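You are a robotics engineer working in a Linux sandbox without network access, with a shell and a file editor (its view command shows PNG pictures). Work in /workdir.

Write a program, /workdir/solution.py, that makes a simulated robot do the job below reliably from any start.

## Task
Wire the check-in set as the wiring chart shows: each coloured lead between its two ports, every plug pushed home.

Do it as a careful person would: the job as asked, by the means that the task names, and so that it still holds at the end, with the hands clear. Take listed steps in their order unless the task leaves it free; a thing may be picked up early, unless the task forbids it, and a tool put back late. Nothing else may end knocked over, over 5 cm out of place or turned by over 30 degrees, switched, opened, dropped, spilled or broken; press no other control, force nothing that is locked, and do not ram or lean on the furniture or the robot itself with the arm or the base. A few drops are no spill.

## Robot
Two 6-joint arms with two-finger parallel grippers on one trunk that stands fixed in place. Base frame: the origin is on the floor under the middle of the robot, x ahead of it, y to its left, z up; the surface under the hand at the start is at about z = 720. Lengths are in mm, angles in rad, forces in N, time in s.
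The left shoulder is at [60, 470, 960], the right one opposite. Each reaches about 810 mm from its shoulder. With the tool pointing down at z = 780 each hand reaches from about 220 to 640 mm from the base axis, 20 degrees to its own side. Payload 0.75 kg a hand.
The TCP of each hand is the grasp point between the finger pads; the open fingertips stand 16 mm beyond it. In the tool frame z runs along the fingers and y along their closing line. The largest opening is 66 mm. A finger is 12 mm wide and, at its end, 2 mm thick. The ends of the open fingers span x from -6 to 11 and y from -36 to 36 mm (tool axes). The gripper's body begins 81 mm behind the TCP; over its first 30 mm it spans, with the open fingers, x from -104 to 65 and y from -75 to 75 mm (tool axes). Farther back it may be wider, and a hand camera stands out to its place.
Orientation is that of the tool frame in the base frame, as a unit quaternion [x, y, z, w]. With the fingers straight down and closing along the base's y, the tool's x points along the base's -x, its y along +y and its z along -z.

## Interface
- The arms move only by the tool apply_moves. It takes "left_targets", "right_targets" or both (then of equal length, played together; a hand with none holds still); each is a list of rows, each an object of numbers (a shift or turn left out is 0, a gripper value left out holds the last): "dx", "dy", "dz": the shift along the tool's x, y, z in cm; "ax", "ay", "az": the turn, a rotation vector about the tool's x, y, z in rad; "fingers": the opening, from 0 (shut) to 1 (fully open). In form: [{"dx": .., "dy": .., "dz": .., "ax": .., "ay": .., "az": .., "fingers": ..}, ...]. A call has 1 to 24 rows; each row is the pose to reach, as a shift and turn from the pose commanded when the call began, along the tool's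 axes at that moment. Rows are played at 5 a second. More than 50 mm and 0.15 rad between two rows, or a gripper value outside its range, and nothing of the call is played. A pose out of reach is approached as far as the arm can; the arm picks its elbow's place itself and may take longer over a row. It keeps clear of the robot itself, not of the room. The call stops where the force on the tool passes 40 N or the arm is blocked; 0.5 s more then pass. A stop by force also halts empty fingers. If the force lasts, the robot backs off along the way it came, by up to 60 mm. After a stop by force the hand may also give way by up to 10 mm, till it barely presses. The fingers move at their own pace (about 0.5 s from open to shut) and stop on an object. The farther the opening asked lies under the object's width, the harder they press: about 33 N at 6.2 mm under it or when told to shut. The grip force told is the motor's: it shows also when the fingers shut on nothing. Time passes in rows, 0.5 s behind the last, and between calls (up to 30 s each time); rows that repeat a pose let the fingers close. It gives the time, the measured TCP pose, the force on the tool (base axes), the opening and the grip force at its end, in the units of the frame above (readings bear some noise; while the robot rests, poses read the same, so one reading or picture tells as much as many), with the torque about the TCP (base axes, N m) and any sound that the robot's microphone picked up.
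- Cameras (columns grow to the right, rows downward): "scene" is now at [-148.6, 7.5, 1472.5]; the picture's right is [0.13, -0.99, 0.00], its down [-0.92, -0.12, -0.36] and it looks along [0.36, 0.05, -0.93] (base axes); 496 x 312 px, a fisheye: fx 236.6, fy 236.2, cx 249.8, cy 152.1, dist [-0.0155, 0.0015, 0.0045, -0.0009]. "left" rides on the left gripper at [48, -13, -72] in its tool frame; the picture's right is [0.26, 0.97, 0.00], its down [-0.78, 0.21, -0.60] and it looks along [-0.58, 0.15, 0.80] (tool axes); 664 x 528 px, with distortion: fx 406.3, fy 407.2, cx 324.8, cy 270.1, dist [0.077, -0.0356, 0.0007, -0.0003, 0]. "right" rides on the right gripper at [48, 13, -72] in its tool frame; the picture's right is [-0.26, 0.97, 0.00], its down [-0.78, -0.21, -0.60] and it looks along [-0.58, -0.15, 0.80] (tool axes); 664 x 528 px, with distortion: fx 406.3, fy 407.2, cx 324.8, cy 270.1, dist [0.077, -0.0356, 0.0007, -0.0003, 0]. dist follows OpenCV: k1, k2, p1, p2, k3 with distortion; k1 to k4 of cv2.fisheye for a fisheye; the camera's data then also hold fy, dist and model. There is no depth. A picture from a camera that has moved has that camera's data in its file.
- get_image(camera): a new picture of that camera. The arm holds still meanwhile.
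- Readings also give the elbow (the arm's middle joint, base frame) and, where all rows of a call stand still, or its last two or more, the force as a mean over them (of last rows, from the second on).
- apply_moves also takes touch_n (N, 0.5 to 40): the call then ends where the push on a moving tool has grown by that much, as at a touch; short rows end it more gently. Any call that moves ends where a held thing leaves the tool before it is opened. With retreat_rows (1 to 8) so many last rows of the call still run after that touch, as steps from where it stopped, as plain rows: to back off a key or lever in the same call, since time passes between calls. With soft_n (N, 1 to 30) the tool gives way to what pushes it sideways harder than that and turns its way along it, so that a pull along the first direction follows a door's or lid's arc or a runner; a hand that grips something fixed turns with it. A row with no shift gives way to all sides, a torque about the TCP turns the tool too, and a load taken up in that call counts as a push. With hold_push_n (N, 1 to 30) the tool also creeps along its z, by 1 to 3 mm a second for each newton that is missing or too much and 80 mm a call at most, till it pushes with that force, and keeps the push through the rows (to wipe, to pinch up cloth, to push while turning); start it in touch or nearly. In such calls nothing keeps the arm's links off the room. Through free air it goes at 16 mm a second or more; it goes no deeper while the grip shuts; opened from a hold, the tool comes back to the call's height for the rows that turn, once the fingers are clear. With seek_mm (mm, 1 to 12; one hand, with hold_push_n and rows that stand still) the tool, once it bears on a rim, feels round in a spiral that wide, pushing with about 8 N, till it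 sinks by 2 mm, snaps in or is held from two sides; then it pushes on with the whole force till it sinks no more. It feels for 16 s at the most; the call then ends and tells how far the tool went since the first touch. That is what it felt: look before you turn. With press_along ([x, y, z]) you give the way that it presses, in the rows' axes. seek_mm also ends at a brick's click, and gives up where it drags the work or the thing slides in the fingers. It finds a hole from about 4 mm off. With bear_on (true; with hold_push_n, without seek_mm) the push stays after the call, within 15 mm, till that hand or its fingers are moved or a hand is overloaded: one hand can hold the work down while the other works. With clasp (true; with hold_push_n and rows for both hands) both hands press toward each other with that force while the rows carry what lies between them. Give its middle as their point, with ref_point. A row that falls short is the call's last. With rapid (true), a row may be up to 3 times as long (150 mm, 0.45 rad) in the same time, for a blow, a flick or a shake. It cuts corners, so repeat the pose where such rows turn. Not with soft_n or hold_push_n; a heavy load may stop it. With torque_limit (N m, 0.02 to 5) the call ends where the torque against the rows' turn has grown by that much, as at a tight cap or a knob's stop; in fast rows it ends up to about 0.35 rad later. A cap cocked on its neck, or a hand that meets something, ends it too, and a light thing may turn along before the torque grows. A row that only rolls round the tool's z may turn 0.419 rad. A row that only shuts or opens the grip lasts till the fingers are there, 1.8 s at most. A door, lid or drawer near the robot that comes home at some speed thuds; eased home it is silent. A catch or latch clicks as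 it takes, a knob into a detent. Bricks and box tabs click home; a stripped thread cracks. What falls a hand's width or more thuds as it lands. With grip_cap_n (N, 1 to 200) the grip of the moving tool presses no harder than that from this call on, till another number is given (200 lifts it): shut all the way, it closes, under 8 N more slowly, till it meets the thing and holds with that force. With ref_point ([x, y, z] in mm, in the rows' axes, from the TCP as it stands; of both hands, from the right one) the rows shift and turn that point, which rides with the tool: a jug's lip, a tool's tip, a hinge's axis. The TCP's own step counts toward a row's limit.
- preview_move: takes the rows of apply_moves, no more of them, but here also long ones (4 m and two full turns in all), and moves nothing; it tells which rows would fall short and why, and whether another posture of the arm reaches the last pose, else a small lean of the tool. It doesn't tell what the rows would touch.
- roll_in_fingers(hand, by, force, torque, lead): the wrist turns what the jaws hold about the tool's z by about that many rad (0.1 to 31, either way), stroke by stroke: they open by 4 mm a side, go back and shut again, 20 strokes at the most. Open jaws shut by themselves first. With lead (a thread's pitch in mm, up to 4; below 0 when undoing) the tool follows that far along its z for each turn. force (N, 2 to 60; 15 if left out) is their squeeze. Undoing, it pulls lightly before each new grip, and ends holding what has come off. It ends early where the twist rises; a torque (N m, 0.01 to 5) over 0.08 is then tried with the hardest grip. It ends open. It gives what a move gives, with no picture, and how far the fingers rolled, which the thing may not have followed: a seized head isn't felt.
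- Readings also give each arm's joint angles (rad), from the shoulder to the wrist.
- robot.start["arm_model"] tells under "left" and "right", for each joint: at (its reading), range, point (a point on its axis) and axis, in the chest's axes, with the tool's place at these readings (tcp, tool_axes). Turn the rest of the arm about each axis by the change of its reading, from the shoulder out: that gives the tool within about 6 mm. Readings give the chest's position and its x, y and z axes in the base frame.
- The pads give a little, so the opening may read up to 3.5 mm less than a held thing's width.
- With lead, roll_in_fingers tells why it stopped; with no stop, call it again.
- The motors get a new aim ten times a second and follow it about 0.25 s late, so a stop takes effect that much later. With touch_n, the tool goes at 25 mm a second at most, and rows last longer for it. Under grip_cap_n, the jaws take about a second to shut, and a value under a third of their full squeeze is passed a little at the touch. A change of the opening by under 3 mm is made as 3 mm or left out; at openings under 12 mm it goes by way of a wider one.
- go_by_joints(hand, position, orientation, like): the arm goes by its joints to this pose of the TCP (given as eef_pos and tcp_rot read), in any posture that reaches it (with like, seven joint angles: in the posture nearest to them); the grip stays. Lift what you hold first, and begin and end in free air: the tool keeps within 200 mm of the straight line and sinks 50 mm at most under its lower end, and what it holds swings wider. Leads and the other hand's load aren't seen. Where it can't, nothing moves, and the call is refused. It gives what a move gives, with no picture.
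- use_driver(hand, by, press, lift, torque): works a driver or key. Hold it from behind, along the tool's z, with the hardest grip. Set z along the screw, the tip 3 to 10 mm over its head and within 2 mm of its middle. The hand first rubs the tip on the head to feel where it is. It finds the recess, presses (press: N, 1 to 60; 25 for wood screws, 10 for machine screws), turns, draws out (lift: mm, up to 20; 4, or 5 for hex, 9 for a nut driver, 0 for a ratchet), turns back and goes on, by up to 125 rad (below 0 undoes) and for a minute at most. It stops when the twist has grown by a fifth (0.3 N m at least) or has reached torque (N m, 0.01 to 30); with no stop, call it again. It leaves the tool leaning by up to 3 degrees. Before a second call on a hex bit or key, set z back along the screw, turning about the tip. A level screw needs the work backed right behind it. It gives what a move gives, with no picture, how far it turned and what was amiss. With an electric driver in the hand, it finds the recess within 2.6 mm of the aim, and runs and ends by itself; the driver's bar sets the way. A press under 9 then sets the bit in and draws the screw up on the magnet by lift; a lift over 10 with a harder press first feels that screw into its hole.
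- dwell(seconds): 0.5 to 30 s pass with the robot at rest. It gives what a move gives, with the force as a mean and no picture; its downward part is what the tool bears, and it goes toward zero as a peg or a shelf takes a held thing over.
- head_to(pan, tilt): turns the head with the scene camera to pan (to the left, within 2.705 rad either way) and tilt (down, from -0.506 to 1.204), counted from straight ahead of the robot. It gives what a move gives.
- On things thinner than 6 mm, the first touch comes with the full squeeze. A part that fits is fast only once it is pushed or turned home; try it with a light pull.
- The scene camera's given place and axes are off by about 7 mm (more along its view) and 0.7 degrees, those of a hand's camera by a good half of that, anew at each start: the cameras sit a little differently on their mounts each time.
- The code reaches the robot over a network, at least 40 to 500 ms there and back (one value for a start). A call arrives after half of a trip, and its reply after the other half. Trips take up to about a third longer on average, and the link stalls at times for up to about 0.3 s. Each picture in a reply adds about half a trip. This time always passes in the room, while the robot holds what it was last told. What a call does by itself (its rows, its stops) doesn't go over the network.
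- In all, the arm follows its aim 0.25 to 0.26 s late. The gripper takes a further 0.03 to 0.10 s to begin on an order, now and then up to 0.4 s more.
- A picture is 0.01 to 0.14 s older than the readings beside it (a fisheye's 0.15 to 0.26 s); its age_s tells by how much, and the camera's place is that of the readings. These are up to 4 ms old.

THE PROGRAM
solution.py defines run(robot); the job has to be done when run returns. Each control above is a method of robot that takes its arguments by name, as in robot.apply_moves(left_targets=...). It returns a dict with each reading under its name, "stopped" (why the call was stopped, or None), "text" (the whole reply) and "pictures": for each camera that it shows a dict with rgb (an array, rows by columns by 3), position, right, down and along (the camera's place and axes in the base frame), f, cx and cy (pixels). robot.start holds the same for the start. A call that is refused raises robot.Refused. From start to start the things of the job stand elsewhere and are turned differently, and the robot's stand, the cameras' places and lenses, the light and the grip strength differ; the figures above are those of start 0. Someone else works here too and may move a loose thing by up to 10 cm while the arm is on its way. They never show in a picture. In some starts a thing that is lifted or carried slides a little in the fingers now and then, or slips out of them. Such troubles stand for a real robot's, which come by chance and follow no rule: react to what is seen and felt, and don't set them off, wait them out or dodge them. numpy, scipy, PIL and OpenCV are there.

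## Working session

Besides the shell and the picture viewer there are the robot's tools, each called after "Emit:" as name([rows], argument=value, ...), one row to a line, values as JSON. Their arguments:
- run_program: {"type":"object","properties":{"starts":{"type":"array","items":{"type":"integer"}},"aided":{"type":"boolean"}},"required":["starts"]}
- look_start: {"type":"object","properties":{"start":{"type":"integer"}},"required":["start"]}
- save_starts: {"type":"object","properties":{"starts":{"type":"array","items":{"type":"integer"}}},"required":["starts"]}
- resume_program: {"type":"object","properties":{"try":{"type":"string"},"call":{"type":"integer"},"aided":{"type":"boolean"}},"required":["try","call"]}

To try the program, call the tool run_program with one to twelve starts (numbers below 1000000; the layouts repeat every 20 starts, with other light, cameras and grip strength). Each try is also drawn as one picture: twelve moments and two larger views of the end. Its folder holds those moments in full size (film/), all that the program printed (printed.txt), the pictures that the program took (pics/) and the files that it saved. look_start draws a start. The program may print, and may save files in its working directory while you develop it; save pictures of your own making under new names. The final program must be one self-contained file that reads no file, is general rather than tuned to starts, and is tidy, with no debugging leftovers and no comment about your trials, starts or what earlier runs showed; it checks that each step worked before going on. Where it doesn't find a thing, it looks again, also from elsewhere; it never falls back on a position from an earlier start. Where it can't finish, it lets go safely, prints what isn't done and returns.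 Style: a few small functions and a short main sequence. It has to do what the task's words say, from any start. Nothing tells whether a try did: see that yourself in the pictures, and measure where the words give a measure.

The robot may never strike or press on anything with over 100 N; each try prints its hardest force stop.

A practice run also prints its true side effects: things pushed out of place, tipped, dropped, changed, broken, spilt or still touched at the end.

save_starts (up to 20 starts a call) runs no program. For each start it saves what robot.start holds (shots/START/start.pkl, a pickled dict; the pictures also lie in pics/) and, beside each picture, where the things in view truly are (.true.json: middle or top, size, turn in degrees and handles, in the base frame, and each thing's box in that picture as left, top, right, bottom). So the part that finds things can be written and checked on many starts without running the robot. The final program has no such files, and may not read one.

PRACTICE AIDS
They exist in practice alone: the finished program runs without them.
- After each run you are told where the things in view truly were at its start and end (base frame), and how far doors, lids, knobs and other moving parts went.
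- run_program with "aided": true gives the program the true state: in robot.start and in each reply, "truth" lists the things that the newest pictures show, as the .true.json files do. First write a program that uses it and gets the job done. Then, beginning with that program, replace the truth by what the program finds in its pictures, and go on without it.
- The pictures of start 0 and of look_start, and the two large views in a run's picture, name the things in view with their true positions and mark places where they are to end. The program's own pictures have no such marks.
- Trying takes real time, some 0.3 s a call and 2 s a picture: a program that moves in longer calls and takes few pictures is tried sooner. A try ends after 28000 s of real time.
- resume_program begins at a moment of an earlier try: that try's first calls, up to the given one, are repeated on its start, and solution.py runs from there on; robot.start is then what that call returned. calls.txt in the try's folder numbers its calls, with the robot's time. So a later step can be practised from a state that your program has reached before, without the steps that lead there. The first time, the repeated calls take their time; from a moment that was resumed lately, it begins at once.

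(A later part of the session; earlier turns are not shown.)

Emit:
run_program(starts=[40,41,42,43,44,45,46,47,48,49,50,51])

```text
start 40: the program ran to its end; ended at 1164 s after 703 calls; force stops 5, the hardest at 40 N; side effects: none; picture: runs/024_start40/film.png
truly, at the start (base frame, mm): green lead middle [372.0, 82.0, 723.0]; green plug middle [468.0, 168.0, 725.0], turned -78.0 degrees; green plug middle [494.0, 39.0, 725.0], turned -79.0 degrees; orange lead middle [368.0, 39.0, 724.0]; orange plug middle [481.0, 92.0, 725.0], turned -94.0 degrees; orange plug middle [474.0, -39.0, 725.0], turned -97.0 degrees; blue lead middle [345.0, -146.0, 723.0]; blue plug middle [454.0, -73.0, 727.0], turned -85.0 degrees; blue plug middle [462.0, -205.0, 727.0], turned -88.0 degrees; red lead middle [339.0, -161.0, 724.0]; red plug middle [479.0, -156.0, 726.0], turned -113.0 degrees; red plug middle [398.0, -264.0, 726.0], turned -111.0 degrees; short rail middle [375.0, 397.0, 728.0], turned 0.0 degrees; short rail middle [375.0, 443.0, 728.0], turned 0.0 degrees; wiring chart middle [778.0, -108.0, 853.0], turned -93.0 degrees
truly, at the end (base frame, mm): green lead middle [413.0, 140.0, 740.0]; green plug middle [516.0, 238.0, 761.0], turned -90.0 degrees; orange lead middle [408.0, 62.0, 740.0]; orange plug middle [516.0, 128.0, 761.0], turned -90.0 degrees; blue lead middle [409.0, -165.0, 740.0]; red lead middle [414.0, -249.0, 742.0]; red plug middle [516.0, -354.0, 761.0], turned -90.0 degrees; short rail middle [375.0, 397.0, 728.0], turned 0.0 degrees; short rail middle [375.0, 443.0, 728.0], turned 0.0 degrees; long rail middle [430.0, 489.0, 728.0], turned 0.0 degrees; long rail middle [430.0, 535.0, 728.0], turned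 0.0 degrees; side wall middle [475.0, 588.0, 754.0], turned 0.0 degrees; side wall middle [475.0, 632.0, 754.0], turned 0.0 degrees; wall stand middle [475.0, 610.0, 728.0], turned -90.0 degrees; red goal wall middle [364.0, 755.0, 750.0], turned -90.0 degrees
[43] r20 rDC [-119, -218, -22] f0.2 NOIN@5 f0.1 NOIN@5 f0.4 NOIN@5 f-1.2 in@6 ok@12s/0.5,1.0 x-0.0 POWER
[177] r25 rDC [-35, -107, 22] f1.5 in@3 ok@13/1.9,-0.7 x-0.0 DC IN
[253] l30 oC [-35, 141, -4] f-0.2 in@12 ok@12s/0.7,-0.2 x0.2 KEY WRITER
[327] r35 oA [-41, 9, -8] f1.1 in@6 ok@22s/1.1,-1.6 x-0.6 USB 2
[406] l30 gA [-22, 92, 11] f1.1 in@9 ok@18s/1.3,-0.7 x-0.2 USB 1
[484] l30 gC [-48, 221, 10] f0.2 in@9 ok@13s/0.8,-0.8 x-0.5 PRINTER
[557] r30 bLAN [-65, -22, 5] f0.8 in@3 ok@13/1.4,-0.6 x0.2 LAN 2
[623] r30 bLAN [-57, -154, 2] f0.6 in@3 ok@13/1.6,-0.3 x-0.2 DOOR LOCKS
review x-0.1 x-0.0 x-0.1 x0.2 x-0.5 x-0.3 x-1.3 x0.0
All leads are plugged in.
calls 703 t 1164.4 cpu 72

start 41: the program ran to its end; ended at 1275 s after 716 calls; force stops 10, the hardest at 49 N; side effects: none; picture: runs/024_start41/film.png
truly, at the start (base frame, mm): green lead middle [255.0, 12.0, 721.0]; green plug middle [336.0, 113.0, 725.0], turned -65.0 degrees; green plug middle [378.0, -5.0, 727.0], turned -67.0 degrees; orange lead middle [342.0, 10.0, 724.0]; orange plug middle [455.0, 70.0, 725.0], turned -92.0 degrees; orange plug middle [449.0, -62.0, 725.0], turned -94.0 degrees; blue lead middle [346.0, -88.0, 723.0]; blue plug middle [461.0, -24.0, 727.0], turned -91.0 degrees; blue plug middle [458.0, -156.0, 727.0], turned -91.0 degrees; red lead middle [275.0, -288.0, 722.0]; red plug middle [392.0, -233.0, 726.0], turned -96.0 degrees; red plug middle [379.0, -364.0, 726.0], turned -95.0 degrees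; short rail middle [375.0, 347.0, 728.0], turned 0.0 degrees; short rail middle [375.0, 393.0, 728.0], turned 0.0 degrees
truly, at the end (base frame, mm): green lead middle [412.0, 92.0, 741.0]; green plug middle [516.0, 188.0, 761.0], turned -90.0 degrees; orange lead middle [407.0, 9.0, 740.0]; orange plug middle [516.0, 78.0, 761.0], turned -90.0 degrees; blue lead middle [409.0, -219.0, 739.0]; blue plug middle [519.0, -290.0, 761.0], turned -90.0 degrees; red lead middle [415.0, -298.0, 739.0]; red plug middle [516.0, -404.0, 760.0], turned -90.0 degrees; short rail middle [375.0, 393.0, 728.0], turned 0.0 degrees; short rail middle [375.0, 347.0, 728.0], turned 0.0 degrees; long rail middle [430.0, 439.0, 728.0], turned 0.0 degrees; long rail middle [430.0, 485.0, 728.0], turned 0.0 degrees; side wall middle [475.0, 538.0, 754.0], turned 0.0 degrees; side wall middle [475.0, 582.0, 754.0], turned 0.0 degrees; wall stand middle [475.0, 560.0, 728.0], turned -90.0 degrees; corner post middle [304.0, 710.0, 762.0], turned -90.0 degrees
[43] r25 bLAN [-61, -56, -1] f0.6 in@3 NO@40ssssssss/-1.7,-1.0 x-2.5++ retake ok@12/1.2,-0.6 x-0.4 DOOR LOCKS
[141] r30 bLAN [-58, 80, 27] f0.9 in@3 ok@15/1.7,-0.3 x-0.2 LAN 2
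[235] l30 gC [-182, 218, 24] f0.3 in@12 ok@15/0.8,-0.6 x-0.2 PRINTER
[314] r30 gA [-129, 82, -36] f1.1 NOIN@5 f1.1 in@6 ok@18/0.3,-0.6 x-1.2 USB 1
[415] r30 oA [-87, -79, -30] L(4,0,0,33)r5 f1.3 in@9 ok@18/0.5,-0.8 x-1.4 USB 2
[499] l30 oC [-60, 172, 13] f0.3 in@15 ok@12/0.4,-0.4 x-0.2 KEY WRITER
[571] r30 rDC [-124, -135, -6] f-0.5 in@6 ok@12s/-0.7,0.0 x-0.9 DC IN
[637] r20 rDC [-136, -271, -34] f-0.8 in@6 ok@12s/-0.4,0.5 x-0.5 POWER
review x-0.8 x-0.4 x-1.0 x-0.2 x-1.6 x-1.7 x-1.0 x-0.8
All leads are plugged in.
calls 716 t 1275.1 cpu 77

start 42: the program ran to its end; ended at 1063 s after 685 calls; force stops 4, the hardest at 40 N; side effects: none; picture: runs/024_start42/film.png
truly, at the start (base frame, mm): green lead middle [267.0, 183.0, 723.0]; green plug middle [394.0, 205.0, 725.0], turned -111.0 degrees; green plug middle [348.0, 82.0, 725.0], turned -110.0 degrees; orange lead middle [320.0, 77.0, 724.0]; orange plug middle [448.0, 85.0, 725.0], turned -117.0 degrees; orange plug middle [388.0, -32.0, 725.0], turned -117.0 degrees; blue lead middle [249.0, 3.0, 724.0]; blue plug middle [378.0, 27.0, 727.0], turned -110.0 degrees; blue plug middle [333.0, -97.0, 727.0], turned -110.0 degrees; red lead middle [319.0, -323.0, 723.0]; red plug middle [445.0, -292.0, 726.0], turned -107.0 degrees; red plug middle [406.0, -419.0, 726.0], turned -107.0 degrees; short rail middle [325.0, 397.0, 728.0], turned 0.0 degrees
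truly, at the end (base frame, mm): green lead middle [363.0, 139.0, 740.0]; green plug middle [466.0, 237.0, 761.0], turned -89.0 degrees; orange lead middle [358.0, 63.0, 741.0]; orange plug middle [466.0, 128.0, 761.0], turned -90.0 degrees; blue lead middle [359.0, -168.0, 740.0]; blue plug middle [469.0, -240.0, 761.0], turned -90.0 degrees; red lead middle [364.0, -247.0, 745.0]; red plug middle [466.0, -142.0, 761.0], turned -90.0 degrees; red plug middle [466.0, -354.0, 762.0], turned -90.0 degrees; short rail middle [325.0, 397.0, 728.0], turned 0.0 degrees; short rail middle [325.0, 443.0, 728.0], turned 0.0 degrees; long rail middle [380.0, 489.0, 728.0], turned 0.0 degrees; long rail middle [380.0, 535.0, 728.0], turned 0.0 degrees; side wall middle [425.0, 588.0, 754.0], turned 0.0 degrees; side wall middle [425.0, 632.0, 754.0], turned 0.0 degrees; wall stand middle [425.0, 610.0, 728.0], turned -90.0 degrees
[43] r30 bLAN [-136, -51, -20] f0.4 in@3 ok@13s/0.9,-0.8 x0.4 DOOR LOCKS
[119] r30 bLAN [-92, 72, 44] put
[158] r30 bLAN [-45, -45, 4] f1.0 in@3 ok@13/1.5,-0.7 x0.2 LAN 2
[234] l30 gA [-119, 127, -20] f-0.3 in@6 ok@13/0.9,-0.8 x-0.9 USB 1
[311] l30 gC [-70, 255, 9] f-1.8 in@6 ok@12/0.6,-0.5 x-0.8 PRINTER
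[392] l25 oC [-19, 127, -33] f-0.3 in@9 ok@12s/0.6,-0.2 x-0.3 KEY WRITER
[468] l30 oA [-80, 12, -27] f1.3 in@6 ok@18s/1.4,-0.7 x-0.3 USB 2
[542] r30 rDC [-22, -246, -17] f1.1 in@3 ok@13/1.7,-1.0 x0.3 DC IN
[606] r16 rDC [-61, -374, -46] f0.7 in@3 ok@13s/1.4,-0.6 x0.5 POWER
review x0.4 x-0.1 x0.2 x0.1 x0.3 x-0.1 x0.8 x-0.7
All leads are plugged in.
calls 685 t 1062.6 cpu 81

start 43: the program did not end by itself; ended at 73 s after 43 calls; force stops 0; side effects: none; picture: runs/024_start43/film.png
truly, at the start (base frame, mm): green lead middle [378.0, 176.0, 723.0]; green plug middle [494.0, 232.0, 725.0], turned -95.0 degrees; green plug middle [482.0, 100.0, 725.0], turned -95.0 degrees; orange lead middle [343.0, -150.0, 723.0]; orange plug middle [415.0, -51.0, 725.0], turned -70.0 degrees; orange plug middle [476.0, -167.0, 725.0], turned -72.0 degrees; blue lead middle [314.0, -181.0, 724.0]; blue plug middle [448.0, -105.0, 727.0], turned -81.0 degrees; blue plug middle [401.0, -275.0, 727.0], turned -100.0 degrees; red lead middle [347.0, -343.0, 723.0]; red plug middle [471.0, -304.0, 726.0], turned -103.0 degrees; red plug middle [441.0, -433.0, 726.0], turned -103.0 degrees; wiring chart middle [767.0, -201.0, 853.0], turned -92.0 degrees; short rail middle [375.0, 347.0, 728.0], turned 0.0 degrees; short rail middle [375.0, 393.0, 728.0], turned 0.0 degrees
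truly, at the end (base frame, mm): green lead middle [378.0, 176.0, 723.0]; green plug middle [482.0, 100.0, 725.0], turned -95.0 degrees; orange lead middle [343.0, -150.0, 723.0]; orange plug middle [415.0, -51.0, 725.0], turned -70.0 degrees; blue lead middle [314.0, -181.0, 724.0]; blue plug middle [448.0, -105.0, 727.0], turned -81.0 degrees; blue plug middle [401.0, -275.0, 727.0], turned -100.0 degrees; red lead middle [347.0, -343.0, 723.0]; red plug middle [441.0, -433.0, 726.0], turned -103.0 degrees; short rail middle [375.0, 393.0, 728.0], turned 0.0 degrees; short rail middle [375.0, 347.0, 728.0], turned 0.0 degrees; long rail middle [430.0, 439.0, 728.0], turned 0.0 degrees; long rail middle [430.0, 485.0, 728.0], turned 0.0 degrees; side wall middle [475.0, 538.0, 754.0], turned 0.0 degrees; side wall middle [475.0, 582.0, 754.0], turned 0.0 degrees; wall stand middle [475.0, 560.0, 728.0], turned -90.0 degrees

start 44: the program ran to its end; ended at 1155 s after 831 calls; force stops 2, the hardest at 40 N; side effects: none; picture: runs/024_start44/film.png
truly, at the start (base frame, mm): green lead middle [254.0, 209.0, 723.0]; green plug middle [366.0, 273.0, 725.0], turned -91.0 degrees; green plug middle [363.0, 141.0, 725.0], turned -91.0 degrees; orange lead middle [260.0, -13.0, 724.0]; orange plug middle [379.0, 35.0, 725.0], turned -99.0 degrees; orange plug middle [359.0, -96.0, 725.0], turned -99.0 degrees; blue lead middle [320.0, -81.0, 723.0]; blue plug middle [451.0, -72.0, 727.0], turned -116.0 degrees; blue plug middle [392.0, -191.0, 727.0], turned -116.0 degrees; red lead middle [327.0, -302.0, 723.0]; red plug middle [444.0, -246.0, 726.0], turned -95.0 degrees; red plug middle [432.0, -378.0, 726.0], turned -95.0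 degrees; short rail middle [325.0, 397.0, 728.0], turned 0.0 degrees; wiring chart middle [708.0, -104.0, 853.0], turned -92.0 degrees; short rail middle [325.0, 443.0, 728.0], turned 0.0 degrees
truly, at the end (base frame, mm): green lead middle [362.0, 140.0, 743.0]; green plug middle [466.0, 42.0, 761.0], turned -91.0 degrees; orange lead middle [358.0, 60.0, 740.0]; orange plug middle [466.0, -4.0, 761.0], turned -90.0 degrees; blue lead middle [359.0, -165.0, 740.0]; blue plug middle [469.0, -240.0, 761.0], turned -90.0 degrees; red lead middle [364.0, -249.0, 742.0]; red plug middle [466.0, -142.0, 761.0], turned -89.0 degrees; red plug middle [466.0, -354.0, 761.0], turned -90.0 degrees; short rail middle [325.0, 397.0, 728.0], turned 0.0 degrees; short rail middle [325.0, 443.0, 728.0], turned 0.0 degrees; long rail middle [380.0, 489.0, 728.0], turned 0.0 degrees; long rail middle [380.0, 535.0, 728.0], turned 0.0 degrees; side wall middle [425.0, 588.0, 754.0], turned 0.0 degrees; side wall middle [425.0, 632.0, 754.0], turned 0.0 degrees; wall stand middle [425.0, 610.0, 728.0], turned -90.0 degrees
[43] r30 rDC [-22, -197, -5] f1.5 in@3 ok@13/1.6,-1.1 x0.4 DC IN
[121] r20 rDC [-33, -330, -29] f0.9 in@3 ok@12s/1.6,-0.5 x-0.1 POWER
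[197] r30 oA [-107, -48, -9] f1.0 in@6 ok@18/1.0,-0.6 x0.0 USB 2
[273] l30 oC [-87, 81, -21] f-0.7 in@9 ok@12/0.8,-0.1 x0.6 KEY WRITER
[347] r30 bLAN [-19, -27, -26] f0.7 in@3 ok@15/1.5,-0.3 x0.2 LAN 2
[455] r30 bLAN [-78, -142, -6] missing1 f0.3 in@3 ok@12s/1.2,-0.3 x-0.5 DOOR LOCKS
[525] l30 gA [-103, 191, -1] L(39,0,0,0)r5 f0.3 in@6 ok@15/1.4,-0.3 x-0.6 USB 1
[600] l30 gC [-99, 327, 43] nofeel nofeel nofeel nofeel put
[686] l30 gC [-46, 291, 20] nofeel f-1.5 NOIN@0 nofeel f-1.2 in@6 ok@13/1.1,-0.7 x-0.5 PRINTER
review x-0.5 x0.8 x-0.5 x-0.7 x0.3 x-0.4 x-0.1 x0.1
All leads are plugged in.
calls 831 t 1155.0 cpu 88

start 45: the program ran to its end; ended at 1136 s after 711 calls; force stops 2, the hardest at 40 N; side effects: none; picture: runs/024_start45/film.png
truly, at the start (base frame, mm): green lead middle [262.0, 72.0, 724.0]; green plug middle [355.0, 173.0, 725.0], turned -69.0 degrees; green plug middle [378.0, 38.0, 725.0], turned -71.0 degrees; orange lead middle [290.0, -43.0, 724.0]; orange plug middle [401.0, -14.0, 726.0], turned -111.0 degrees; orange plug middle [391.0, -134.0, 725.0], turned -108.0 degrees; blue lead middle [289.0, -138.0, 723.0]; blue plug middle [409.0, -84.0, 727.0], turned -96.0 degrees; blue plug middle [394.0, -215.0, 727.0], turned -96.0 degrees; red lead middle [322.0, -272.0, 723.0]; red plug middle [458.0, -271.0, 726.0], turned -125.0 degrees; red plug middle [382.0, -380.0, 726.0], turned -125.0 degrees; short rail middle [325.0, 397.0, 728.0], turned 0.0 degrees; short rail middle [325.0, 443.0, 728.0], turned 0.0 degrees; wiring chart middle [746.0, -34.0, 853.0], turned -98.0 degrees
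truly, at the end (base frame, mm): green lead middle [363.0, 139.0, 742.0]; green plug middle [466.0, 238.0, 761.0], turned -90.0 degrees; orange lead middle [358.0, 63.0, 740.0]; blue lead middle [359.0, -165.0, 740.0]; blue plug middle [469.0, -240.0, 761.0], turned -90.0 degrees; red lead middle [365.0, -256.0, 742.0]; red plug middle [466.0, -142.0, 761.0], turned -89.0 degrees; red plug middle [466.0, -354.0, 761.0], turned -91.0 degrees; short rail middle [325.0, 397.0, 728.0], turned 0.0 degrees; short rail middle [325.0, 443.0, 728.0], turned 0.0 degrees; long rail middle [380.0, 489.0, 728.0], turned 0.0 degrees; long rail middle [380.0, 535.0, 728.0], turned 0.0 degrees; side wall middle [425.0, 588.0, 754.0], turned 0.0 degrees; side wall middle [425.0, 632.0, 754.0], turned 0.0 degrees; wall stand middle [425.0, 610.0, 728.0], turned -90.0 degrees
[44] l30 oC [-66, 31, -21] f-0.1 in@12 ok@13/0.6,-0.2 x-0.2 KEY WRITER
[123] r30 oA [-76, -86, -38] f1.1 in@6 ok@15/1.2,-0.5 x-0.3 USB 2
[205] r30 rDC [-10, -230, -35] f0.9 NOIN@5 f1.5 in@9 ok@22/1.4,-0.6 x-0.2 DC IN
[308] r20 rDC [-86, -338, -42] f0.9 in@3 ok@12s/1.5,-0.8 x0.2 POWER
[382] l30 gA [-78, 96, 10] f1.1 NOIN@0 f0.8 in@6 ok@13/1.4,-1.1 x-0.1 USB 1
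[491] l30 gC [-111, 227, 17] f-0.3 in@9 ok@13s/0.7,-0.6 x-0.2 PRINTER
[564] r30 bLAN [-60, -35, -6] f1.1 in@3 ok@15/2.5,0.2 x0.1 LAN 2
[631] r30 bLAN [-75, -166, -6] f0.5 in@3 ok@13/0.8,-0.3 x-0.1 DOOR LOCKS
review x-0.2 x-0.5 x-0.5 x-0.3 x-0.3 x-0.9 x-0.9 x-0.4
All leads are plugged in.
calls 711 t 1135.5 cpu 77

start 46: the program ran to its end; ended at 998 s after 681 calls; force stops 3, the hardest at 40 N; side effects: none; picture: runs/024_start46/film.png
truly, at the start (base frame, mm): green lead middle [395.0, 232.0, 723.0]; green plug middle [506.0, 167.0, 725.0], turned -89.0 degrees; orange lead middle [351.0, 35.0, 723.0]; orange plug middle [479.0, 29.0, 725.0], turned -124.0 degrees; orange plug middle [406.0, -82.0, 725.0], turned -124.0 degrees; blue lead middle [351.0, -153.0, 723.0]; blue plug middle [480.0, -98.0, 727.0], turned -106.0 degrees; blue plug middle [443.0, -224.0, 727.0], turned -106.0 degrees; red lead middle [389.0, -378.0, 723.0]; red plug middle [498.0, -308.0, 726.0], turned -88.0 degrees; short rail middle [375.0, 347.0, 728.0], turned 0.0 degrees; short rail middle [375.0, 393.0, 728.0], turned 0.0 degrees
truly, at the end (base frame, mm): green lead middle [413.0, 89.0, 742.0]; green plug middle [516.0, 188.0, 761.0], turned -90.0 degrees; orange lead middle [408.0, 12.0, 740.0]; orange plug middle [516.0, 78.0, 761.0], turned -90.0 degrees; blue lead middle [412.0, -237.0, 740.0]; blue plug middle [519.0, -290.0, 761.0], turned -90.0 degrees; red lead middle [414.0, -299.0, 743.0]; red plug middle [516.0, -404.0, 761.0], turned -90.0 degrees; short rail middle [375.0, 393.0, 728.0], turned 0.0 degrees; short rail middle [375.0, 347.0, 728.0], turned 0.0 degrees; long rail middle [430.0, 439.0, 728.0], turned 0.0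 degrees; long rail middle [430.0, 485.0, 728.0], turned 0.0 degrees; side wall middle [475.0, 538.0, 754.0], turned 0.0 degrees; side wall middle [475.0, 582.0, 754.0], turned 0.0 degrees; wall stand middle [475.0, 560.0, 728.0], turned -90.0 degrees; red goal wall middle [364.0, 705.0, 750.0], turned -90.0 degrees
[46] l30 oC [-39, 121, -33] f-0.3 in@12 ok@12/1.0,-0.5 x-0.2 KEY WRITER
[123] r30 oA [-112, 11, -33] L(-4,0,0,33)r5 f1.0 in@9 ok@15/0.5,-0.0 x0.2 USB 2
[208] l35 gA [-10, 268, 1] f0.9 in@6 ok@13/1.4,-0.8 x-0.4 USB 1
[286] DRAW gC [-25, 373, 43] drag l0.5 [-72, 329, 43] by [-49.5 -30. ] L(0,0,21)r5 w2.6
[315] l30 gC [-73, 342, 42] f-0.7 in@6 ok@12/0.8,-0.4 x-0.5 PRINTER
[391] r16 rDC [-13, -339, 2] f0.3 in@3 ok@12s/1.3,0.5 x-0.2 POWER
[460] r30 rDC [-18, -209, -6] f1.7 in@9 ok@15/1.6,-1.0 x0.1 DC IN
[533] r30 bLAN [-39, -1, -15] f0.8 in@3 ok@13s/1.0,-0.8 x0.1 LAN 2
[598] r30 bLAN [-76, -125, 1] L(12,0,0,32)r5 f0.6 in@3 ok@13s/0.8,-0.7 x-0.5 DOOR LOCKS
review x0.1 x-0.0 x-0.1 x0.1 x0.1 x-0.2 x-0.8 x-0.6
All leads are plugged in.
calls 681 t 997.9 cpu 73

start 47: the program ran to its end; ended at 933 s after 649 calls; force stops 2, the hardest at 40 N; side effects: none; picture: runs/024_start47/film.png
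truly, at the start (base frame, mm): green lead middle [287.0, 283.0, 723.0]; green plug middle [380.0, 194.0, 725.0], turned -103.0 degrees; orange lead middle [305.0, -48.0, 723.0]; orange plug middle [413.0, 23.0, 725.0], turned -88.0 degrees; orange plug middle [418.0, -109.0, 725.0], turned -88.0 degrees; blue lead middle [336.0, -144.0, 725.0]; blue plug middle [447.0, -75.0, 727.0], turned -88.0 degrees; blue plug middle [451.0, -207.0, 727.0], turned -88.0 degrees; red lead middle [339.0, -241.0, 723.0]; red plug middle [441.0, -163.0, 726.0], turned -83.0 degrees; red plug middle [457.0, -294.0, 726.0], turned -83.0 degrees; wiring chart middle [748.0, -56.0, 853.0], turned -91.0 degrees
truly, at the end (base frame, mm): green lead middle [363.0, 141.0, 741.0]; green plug middle [466.0, 238.0, 761.0], turned -90.0 degrees; orange lead middle [363.0, 43.0, 738.0]; blue lead middle [382.0, -121.0, 743.0]; blue plug middle [469.0, -240.0, 761.0], turned -91.0 degrees; red lead middle [365.0, -248.0, 739.0]; red plug middle [466.0, -142.0, 761.0], turned -90.0 degrees; red plug middle [466.0, -354.0, 761.0], turned -90.0 degrees; short rail middle [325.0, 397.0, 728.0], turned 0.0 degrees; short rail middle [325.0, 443.0, 728.0], turned 0.0 degrees; long rail middle [380.0, 489.0, 728.0], turned 0.0 degrees; long rail middle [380.0, 535.0, 728.0], turned 0.0 degrees; side wall middle [425.0, 588.0, 754.0], turned 0.0 degrees; side wall middle [425.0, 632.0, 754.0], turned 0.0 degrees; wall stand middle [425.0, 610.0, 728.0], turned -90.0 degrees; red goal wall middle [314.0, 755.0, 750.0], turned -90.0 degrees
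[44] l30 oC [-53, 74, 2] f-0.1 in@12 ok@13/0.8,-0.4 x0.3 KEY WRITER
[123] l30 gA [-86, 241, -13] f1.4 in@12 ok@13/1.3,-0.6 x-0.4 USB 1
[206] l30 gC [-60, 369, 46] f0.2 in@6 ok@12/0.7,-0.5 x-0.3 PRINTER
[278] r30 bLAN [-18, -156, 0] f0.5 in@3 ok@13s/0.9,-0.3 x-0.0 DOOR LOCKS
[352] r16 rDC [-8, -243, 6] f0.6 in@3 ok@12s/1.0,-0.1 x-0.1 POWER
[422] r30 rDC [-24, -111, 12] f1.7 in@3 ok@13/1.6,-0.7 x-0.4 DC IN
[494] r30 bLAN [-21, -25, 0] f0.8 in@3 ok@15/1.4,-0.5 x-0.2 LAN 2
[565] r30 oA [-47, -63, -28] L(0,-4,12,0)r5 f1.0 in@6 ok@15/0.8,-0.7 x0.0 USB 2
review x-0.3 x-0.4 x-0.1 x-0.8 x0.1 x-0.5 x-0.9 x-0.3
All leads are plugged in.
calls 649 t 932.9 cpu 71

start 48: the program ran to its end; ended at 1030 s after 708 calls; force stops 2, the hardest at 40 N; side effects: none; picture: runs/024_start48/film.png
truly, at the start (base frame, mm): green lead middle [284.0, 130.0, 723.0]; green plug middle [389.0, 204.0, 725.0], turned -85.0 degrees; green plug middle [400.0, 73.0, 725.0], turned -85.0 degrees; orange lead middle [330.0, -109.0, 723.0]; orange plug middle [412.0, -9.0, 725.0], turned -70.0 degrees; orange plug middle [457.0, -133.0, 725.0], turned -70.0 degrees; blue lead middle [277.0, -22.0, 724.0]; blue plug middle [394.0, 36.0, 727.0], turned -94.0 degrees; blue plug middle [386.0, -95.0, 727.0], turned -93.0 degrees; red lead middle [281.0, -317.0, 723.0]; red plug middle [391.0, -249.0, 726.0], turned -89.0 degrees; red plug middle [393.0, -381.0, 726.0], turned -89.0 degrees; short rail middle [325.0, 397.0, 728.0], turned 0.0 degrees; short rail middle [325.0, 443.0, 728.0], turned 0.0 degrees
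truly, at the end (base frame, mm): green lead middle [363.0, 140.0, 740.0]; green plug middle [466.0, 238.0, 761.0], turned -90.0 degrees; orange lead middle [359.0, 57.0, 740.0]; orange plug middle [466.0, 128.0, 761.0], turned -90.0 degrees; blue lead middle [397.0, -109.0, 752.0]; blue plug middle [469.0, -240.0, 761.0], turned -91.0 degrees; red lead middle [365.0, -248.0, 740.0]; red plug middle [466.0, -142.0, 761.0], turned -90.0 degrees; red plug middle [466.0, -354.0, 761.0], turned -91.0 degrees; short rail middle [325.0, 397.0, 728.0], turned 0.0 degrees; short rail middle [325.0, 443.0, 728.0], turned 0.0 degrees; long rail middle [380.0, 489.0, 728.0], turned 0.0 degrees; long rail middle [380.0, 535.0, 728.0], turned 0.0 degrees; side wall middle [425.0, 588.0, 754.0], turned 0.0 degrees; side wall middle [425.0, 632.0, 754.0], turned 0.0 degrees; wall stand middle [425.0, 610.0, 728.0], turned -90.0 degrees
[44] l30 gC [-77, 256, 5] f-0.5 in@12 ok@15s/0.4,-0.4 x-0.0 PRINTER
[126] r8 rDC [-72, -331, 1] put
[162] r16 rDC [-43, -304, 4] f1.1 in@6 ok@12s/1.2,-0.6 x0.1 POWER
[238] r30 rDC [-75, -199, 1] f2.0 in@3 ok@13/1.6,-0.8 x0.4 DC IN
[312] r30 bLAN [-83, -46, -3] f0.7 in@3 ok@13/1.1,-0.5 x-0.3 DOOR LOCKS
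[385] r30 bLAN [-75, 89, 45] f1.1 in@3 ok@13/1.4,-0.5 x-0.1 LAN 2
[456] l30 gA [-65, 122, -13] f0.5 in@9 ok@13/1.4,-0.5 x-0.1 USB 1
[529] l30 oC [-55, 46, 20] f-0.1 in@12 ok@13/1.0,-0.6 x0.3 KEY WRITER
[598] DRAW oA [-15, -78, -34] drag l0.5 [-96, -25, -31] by [-59.9   0. ] L(0,0,21)r5 w2.6
[616] r30 oA [-70, -66, -39] L(20,0,0,33)r4 f1.5 in@6 ok@22/0.4,-1.1 x-0.5 USB 2
review x-0.4 x-0.5 x0.2 x-0.4 x-0.2 x-0.3 x-0.4 x-0.3
All leads are plugged in.
calls 708 t 1030.0 cpu 80

start 49: the program ran to its end; ended at 2214 s after 1396 calls; force stops 1, the hardest at 40 N; side effects: none; picture: runs/024_start49/film.png
truly, at the start (base frame, mm): green lead middle [273.0, 243.0, 724.0]; green plug middle [396.0, 284.0, 725.0], turned -102.0 degrees; green plug middle [364.0, 148.0, 726.0], turned -106.0 degrees; orange lead middle [325.0, 135.0, 723.0]; orange plug middle [448.0, 175.0, 725.0], turned -103.0 degrees; orange plug middle [418.0, 47.0, 725.0], turned -103.0 degrees; blue lead middle [307.0, -73.0, 724.0]; blue plug middle [438.0, -76.0, 727.0], turned -122.0 degrees; blue plug middle [369.0, -188.0, 727.0], turned -122.0 degrees; red lead middle [316.0, -186.0, 723.0]; red plug middle [435.0, -136.0, 726.0], turned -98.0 degrees; red plug middle [417.0, -267.0, 726.0], turned -98.0 degrees; short rail middle [325.0, 397.0, 728.0], turned 0.0 degrees; short rail middle [325.0, 443.0, 728.0], turned 0.0 degrees; wiring chart middle [740.0, -36.0, 853.0], turned -89.0 degrees
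truly, at the end (base frame, mm): green lead middle [363.0, 141.0, 742.0]; green plug middle [466.0, 237.0, 761.0], turned -89.0 degrees; green plug middle [466.0, 42.0, 761.0], turned -90.0 degrees; orange lead middle [358.0, 59.0, 740.0]; orange plug middle [466.0, -4.0, 761.0], turned -90.0 degrees; blue lead middle [310.0, -163.0, 724.0]; blue plug middle [423.0, -98.0, 727.0], turned -89.0 degrees; blue plug middle [423.0, -213.0, 727.0], turned -81.0 degrees; red lead middle [317.0, -240.0, 723.0]; red plug middle [421.0, -144.0, 726.0], turned -87.0 degrees; red plug middle [424.0, -355.0, 726.0], turned -107.0 degrees; short rail middle [325.0, 397.0, 728.0], turned 0.0 degrees; short rail middle [325.0, 443.0, 728.0], turned 0.0 degrees; long rail middle [380.0, 489.0, 728.0], turned 0.0 degrees; long rail middle [380.0, 535.0, 728.0], turned 0.0 degrees; side wall middle [425.0, 588.0, 754.0], turned 0.0 degrees
[50] l30 oA [-48, 94, -13] f1.1 in@6 ok@18/1.5,-0.9 x-0.0 USB 2
[131] l30 gA [-101, 194, -9] f-0.2 in@6 ok@15/1.3,-0.6 x-0.2 USB 1
[230] l30 gC [-70, 335, 39] f-1.1 in@6 ok@12s/0.7,-0.1 x-0.3 PRINTER
[312] l30 oC [-15, 226, 6] f-0.4 in@12 ok@18/0.7,-0.3 x0.1 KEY WRITER
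[388] r30 bLAN [-33, -31, -31] nofeel nofeel nofeel nofeel put
[429] r16 rDC [-48, -219, -8] nofeel nofeel nofeel nofeel put
[469] r30 bLAN [-101, -144, -18] nofeel nofeel nofeel nofeel put
[510] r30 rDC [-30, -86, 14] nofeel nofeel nofeel nofeel put
[552] r30 bLAN [-43, -55, -3] nofeel nofeel nofeel nofeel put
[606] r30 bLAN [-44, -194, -3] nofeel nofeel nofeel nofeel put
[648] r16 rDC [-42, -312, -20] nofeel nofeel nofeel nofeel put
[703] r30 rDC [-42, -90, 16] nofeel nofeel nofeel nofeel put
[760] r30 bLAN [-46, -49, 1] nofeel nofeel nofeel nofeel put
[816] r30 bLAN [-61, -194, -6] nofeel nofeel nofeel nofeel put
[855] r16 rDC [-42, -310, -18] nofeel nofeel nofeel nofeel put
[897] r25 rDC [-44, -90, 17] nofeel nofeel nofeel nofeel put
[935] r30 bLAN [-76, -196, -2] nofeel nofeel nofeel nofeel put
[975] r30 bLAN [-73, -48, 7] nofeel nofeel nofeel nofeel put
[1016] r16 rDC [-42, -310, -17] nofeel nofeel nofeel nofeel put
[1056] r30 rDC [-43, -92, 15] nofeel nofeel nofeel nofeel put
[1094] r30 bLAN [-46, -51, -2] nofeel nofeel nofeel nofeel put
[1134] r30 bLAN [-87, -195, -11] nofeel nofeel nofeel nofeel put
[1172] r16 rDC [-41, -310, -19] nofeel nofeel nofeel nofeel put
[1212] r35 rDC [-44, -92, 18] nofeel nofeel nofeel nofeel put
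[1254] r30 bLAN [-61, -50, 0] nofeel nofeel nofeel nofeel put
[1293] r30 bLAN [-45, -162, 10] nopick
[1339] r30 rDC [-44, -93, 3] missing1 nopick
[1358] r16 rDC [-42, -310, -16] nopick
[1377] r30 bLAN [-46, -48, 2] nopick
[1396] r30 bLAN [-46, -161, 9] nopick
Not plugged in: LAN 2, DOOR LOCKS, DC IN, POWER
calls 1396 t 2214.1 cpu 226

start 50: the program ran to its end; ended at 1103 s after 693 calls; force stops 3, the hardest at 40 N; side effects: none; picture: runs/024_start50/film.png
truly, at the start (base frame, mm): green lead middle [283.0, 155.0, 723.0]; green plug middle [411.0, 164.0, 725.0], turned -117.0 degrees; green plug middle [352.0, 46.0, 725.0], turned -117.0 degrees; orange lead middle [313.0, -115.0, 723.0]; orange plug middle [411.0, -35.0, 725.0], turned -82.0 degrees; orange plug middle [433.0, -165.0, 725.0], turned -82.0 degrees; blue lead middle [257.0, -150.0, 724.0]; blue plug middle [361.0, -75.0, 728.0], turned -84.0 degrees; blue plug middle [378.0, -203.0, 727.0], turned -85.0 degrees; red lead middle [269.0, -289.0, 723.0]; red plug middle [394.0, -254.0, 726.0], turned -105.0 degrees; red plug middle [360.0, -381.0, 726.0], turned -105.0 degrees
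truly, at the end (base frame, mm): green lead middle [363.0, 140.0, 739.0]; green plug middle [466.0, 238.0, 761.0], turned -90.0 degrees; orange lead middle [364.0, 40.0, 740.0]; orange plug middle [466.0, 128.0, 761.0], turned -90.0 degrees; blue lead middle [378.0, -124.0, 743.0]; blue plug middle [469.0, -240.0, 761.0], turned -90.0 degrees; red lead middle [365.0, -247.0, 741.0]; red plug middle [466.0, -142.0, 761.0], turned -90.0 degrees; red plug middle [466.0, -354.0, 762.0], turned -91.0 degrees; short rail middle [325.0, 397.0, 728.0], turned 0.0 degrees; short rail middle [325.0, 443.0, 728.0], turned 0.0 degrees; long rail middle [380.0, 489.0, 728.0], turned 0.0 degrees; long rail middle [380.0, 535.0, 728.0], turned 0.0 degrees; side wall middle [425.0, 588.0, 754.0], turned 0.0 degrees; side wall middle [425.0, 632.0, 754.0], turned 0.0 degrees; wall stand middle [425.0, 610.0, 728.0], turned -90.0 degrees
[44] l25 gC [-56, 208, -26] put
[75] l30 gA [-115, 89, -27] f0.3 in@6 ok@13/1.1,-0.5 x-0.3 USB 1
[156] l30 gC [-42, 211, -6] f-0.8 NOIN@5 f-0.9 in@6 ok@12s/0.7,-0.3 x-0.2 PRINTER
[253] l30 oC [-55, 18, 8] f-0.3 in@15 ok@15/0.6,-0.6 x-0.2 KEY WRITER
[332] r30 bLAN [-105, -22, 0] L(8,0,0,32)r3 f0.8 in@3 ok@15/1.2,-0.5 x0.1 LAN 2
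[412] r30 oA [-41, -109, -45] f1.0 in@3 ok@15/1.6,-0.9 x0.0 USB 2
[481] r30 rDC [-72, -208, -15] f1.5 in@3 ok@13/2.0,-0.6 x0.0 DC IN
[549] r30 bLAN [-91, -159, -44] f0.2 in@3 ok@13s/1.4,-0.6 x-0.3 DOOR LOCKS
[614] r20 rDC [-106, -338, -51] f0.7 in@6 ok@13s/1.5,-0.1 x0.2 POWER
review x0.2 x-0.3 x-0.0 x-0.2 x0.0 x-0.4 x-0.5 x-0.6
All leads are plugged in.
calls 693 t 1103.2 cpu 79

start 51: the program ran to its end; ended at 991 s after 858 calls; force stops 3, the hardest at 40 N; side effects: none; picture: runs/024_start51/film.png
truly, at the start (base frame, mm): green lead middle [307.0, 53.0, 723.0]; green plug middle [411.0, 128.0, 725.0], turned -85.0 degrees; green plug middle [422.0, -3.0, 725.0], turned -85.0 degrees; orange lead middle [269.0, -34.0, 724.0]; orange plug middle [354.0, 63.0, 725.0], turned -72.0 degrees; orange plug middle [394.0, -63.0, 725.0], turned -72.0 degrees; blue lead middle [335.0, -204.0, 723.0]; blue plug middle [455.0, -153.0, 727.0], turned -97.0 degrees; blue plug middle [440.0, -285.0, 727.0], turned -96.0 degrees; red lead middle [274.0, -324.0, 724.0]; red plug middle [403.0, -343.0, 726.0], turned -68.0 degrees; short rail middle [325.0, 347.0, 728.0], turned 0.0 degrees
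truly, at the end (base frame, mm): green lead middle [363.0, 89.0, 740.0]; green plug middle [466.0, -8.0, 761.0], turned -90.0 degrees; orange lead middle [358.0, 11.0, 740.0]; orange plug middle [466.0, -54.0, 761.0], turned -90.0 degrees; blue lead middle [359.0, -216.0, 739.0]; blue plug middle [469.0, -146.0, 761.0], turned -90.0 degrees; blue plug middle [469.0, -290.0, 761.0], turned -90.0 degrees; red lead middle [364.0, -297.0, 742.0]; red plug middle [466.0, -192.0, 761.0], turned -90.0 degrees; red plug middle [466.0, -404.0, 761.0], turned -90.0 degrees; short rail middle [325.0, 393.0, 728.0], turned 0.0 degrees; short rail middle [325.0, 347.0, 728.0], turned 0.0 degrees; long rail middle [380.0, 439.0, 728.0], turned 0.0 degrees; long rail middle [380.0, 485.0, 728.0], turned 0.0 degrees; side wall middle [425.0, 538.0, 754.0], turned 0.0 degrees; side wall middle [425.0, 582.0, 754.0], turned 0.0 degrees
[47] r30 bLAN [-14, -55, -7] f-0.0 in@3 ok@13/1.3,-0.4 x0.0 LAN 2
[127] r20 bLAN [-29, -186, -7] f0.3 in@3 ok@13s/0.9,-0.2 x-0.8 DOOR LOCKS
[222] l30 gA [-44, 98, 5] f-0.0 in@6 ok@18/1.0,-1.2 x-0.5 USB 1
[301] l30 gC [-55, 230, 5] nofeel nofeel nofeel f-0.4 in@9 ok@13/1.0,-0.6 x-0.6 PRINTER
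[422] r16 rDC [-117, -110, 30] f1.3 in@3 ok@13s/1.4,-1.2 x0.1 DC IN
[499] r16 rDC [-60, -241, -5] f-0.1 in@6 ok@12s/0.9,-0.5 x-0.7 POWER
[569] r30 oA [-72, 41, 18] f0.9 in@6 ok@13/1.4,-0.6 x-0.1 USB 2
[639] l30 oC [-112, 169, 14] f-0.1 NOIN@15 f-0.1 NOIN@15 f-0.0 NOIN@15 f0.0 in@15 ok@18/0.7,-0.5 x0.5 KEY WRITER
review x-0.6 x0.2 x-0.6 x-0.6 x-0.2 x-0.4 x-0.7 x-0.5
All leads are plugged in.
calls 858 t 991.3 cpu 82
```

```bash
cd /workdir; ls; ls runs | tail -20; wc -l src/*; ls runs/024_start43 runs/024_start43/pics | head -80; cat runs/024_start43/printed.txt; tail -20 runs/024_start43/calls.txt; tail -20 runs/024_start43/log.txt
```

```text
dev
pics
runs
shots
solution.py
src
start0
tmp
017_start31
017_start32
017_start33
019_start27
020_start27
021_start28
022_start26
023_start23
024_start40
024_start41
024_start42
024_start43
024_start44
024_start45
024_start46
024_start47
024_start48
024_start49
024_start50
024_start51
   48 src/a_head.py
   48 src/b_geom.py
  121 src/c_view.py
   74 src/d_models.py
  134 src/e_arm.py
  269 src/f_plug.py
  160 src/g_hand.py
  350 src/h_hold.py
  233 src/i_job.py
 1437 total
runs/024_start43:
calls.txt
film
film.png
log.txt
pics
printed.txt
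solution.py

runs/024_start43/pics:
000_left.json
000_left.png
000_right.json
000_right.png
000_scene.json
000_scene.png
005_left.json
005_left.png
007_left.json
007_left.png
011_right.json
011_right.png
014_right.json
014_right.png
016_right.json
016_right.png
019_right.json
019_right.png
021_right.json
021_right.png
024_right.json
024_right.png
026_right.json
026_right.png
029_right.json
029_right.png
033_left.json
033_left.png
035_left.json
035_left.png
038_left.json
038_left.png
040_left.json
040_left.png
043_left.json
043_left.png
047_right.json
047_right.png
049_right.json
049_right.png
052_right.json
052_right.png
054_right.json
054_right.png
24 43.7 s apply_moves
25 46.5 s apply_moves
26 46.8 s get_image
27 49.3 s apply_moves
28 49.5 s get_image
29 52.0 s apply_moves
30 52.2 s get_image
31 54.5 s apply_moves
32 54.8 s get_image
33 57.3 s apply_moves
34 57.5 s get_image
35 61.9 s apply_moves
36 64.4 s apply_moves
37 64.7 s get_image
38 67.4 s apply_moves
39 67.6 s get_image
40 70.2 s apply_moves
41 70.4 s get_image
42 72.8 s apply_moves
43 73.1 s get_image
[4] CAL left True
[6] ACQ True [ 519.9 -108.9   -0. ]
[9] CAL right True
[11] ACQ True [527.  -97.3   0. ]
```

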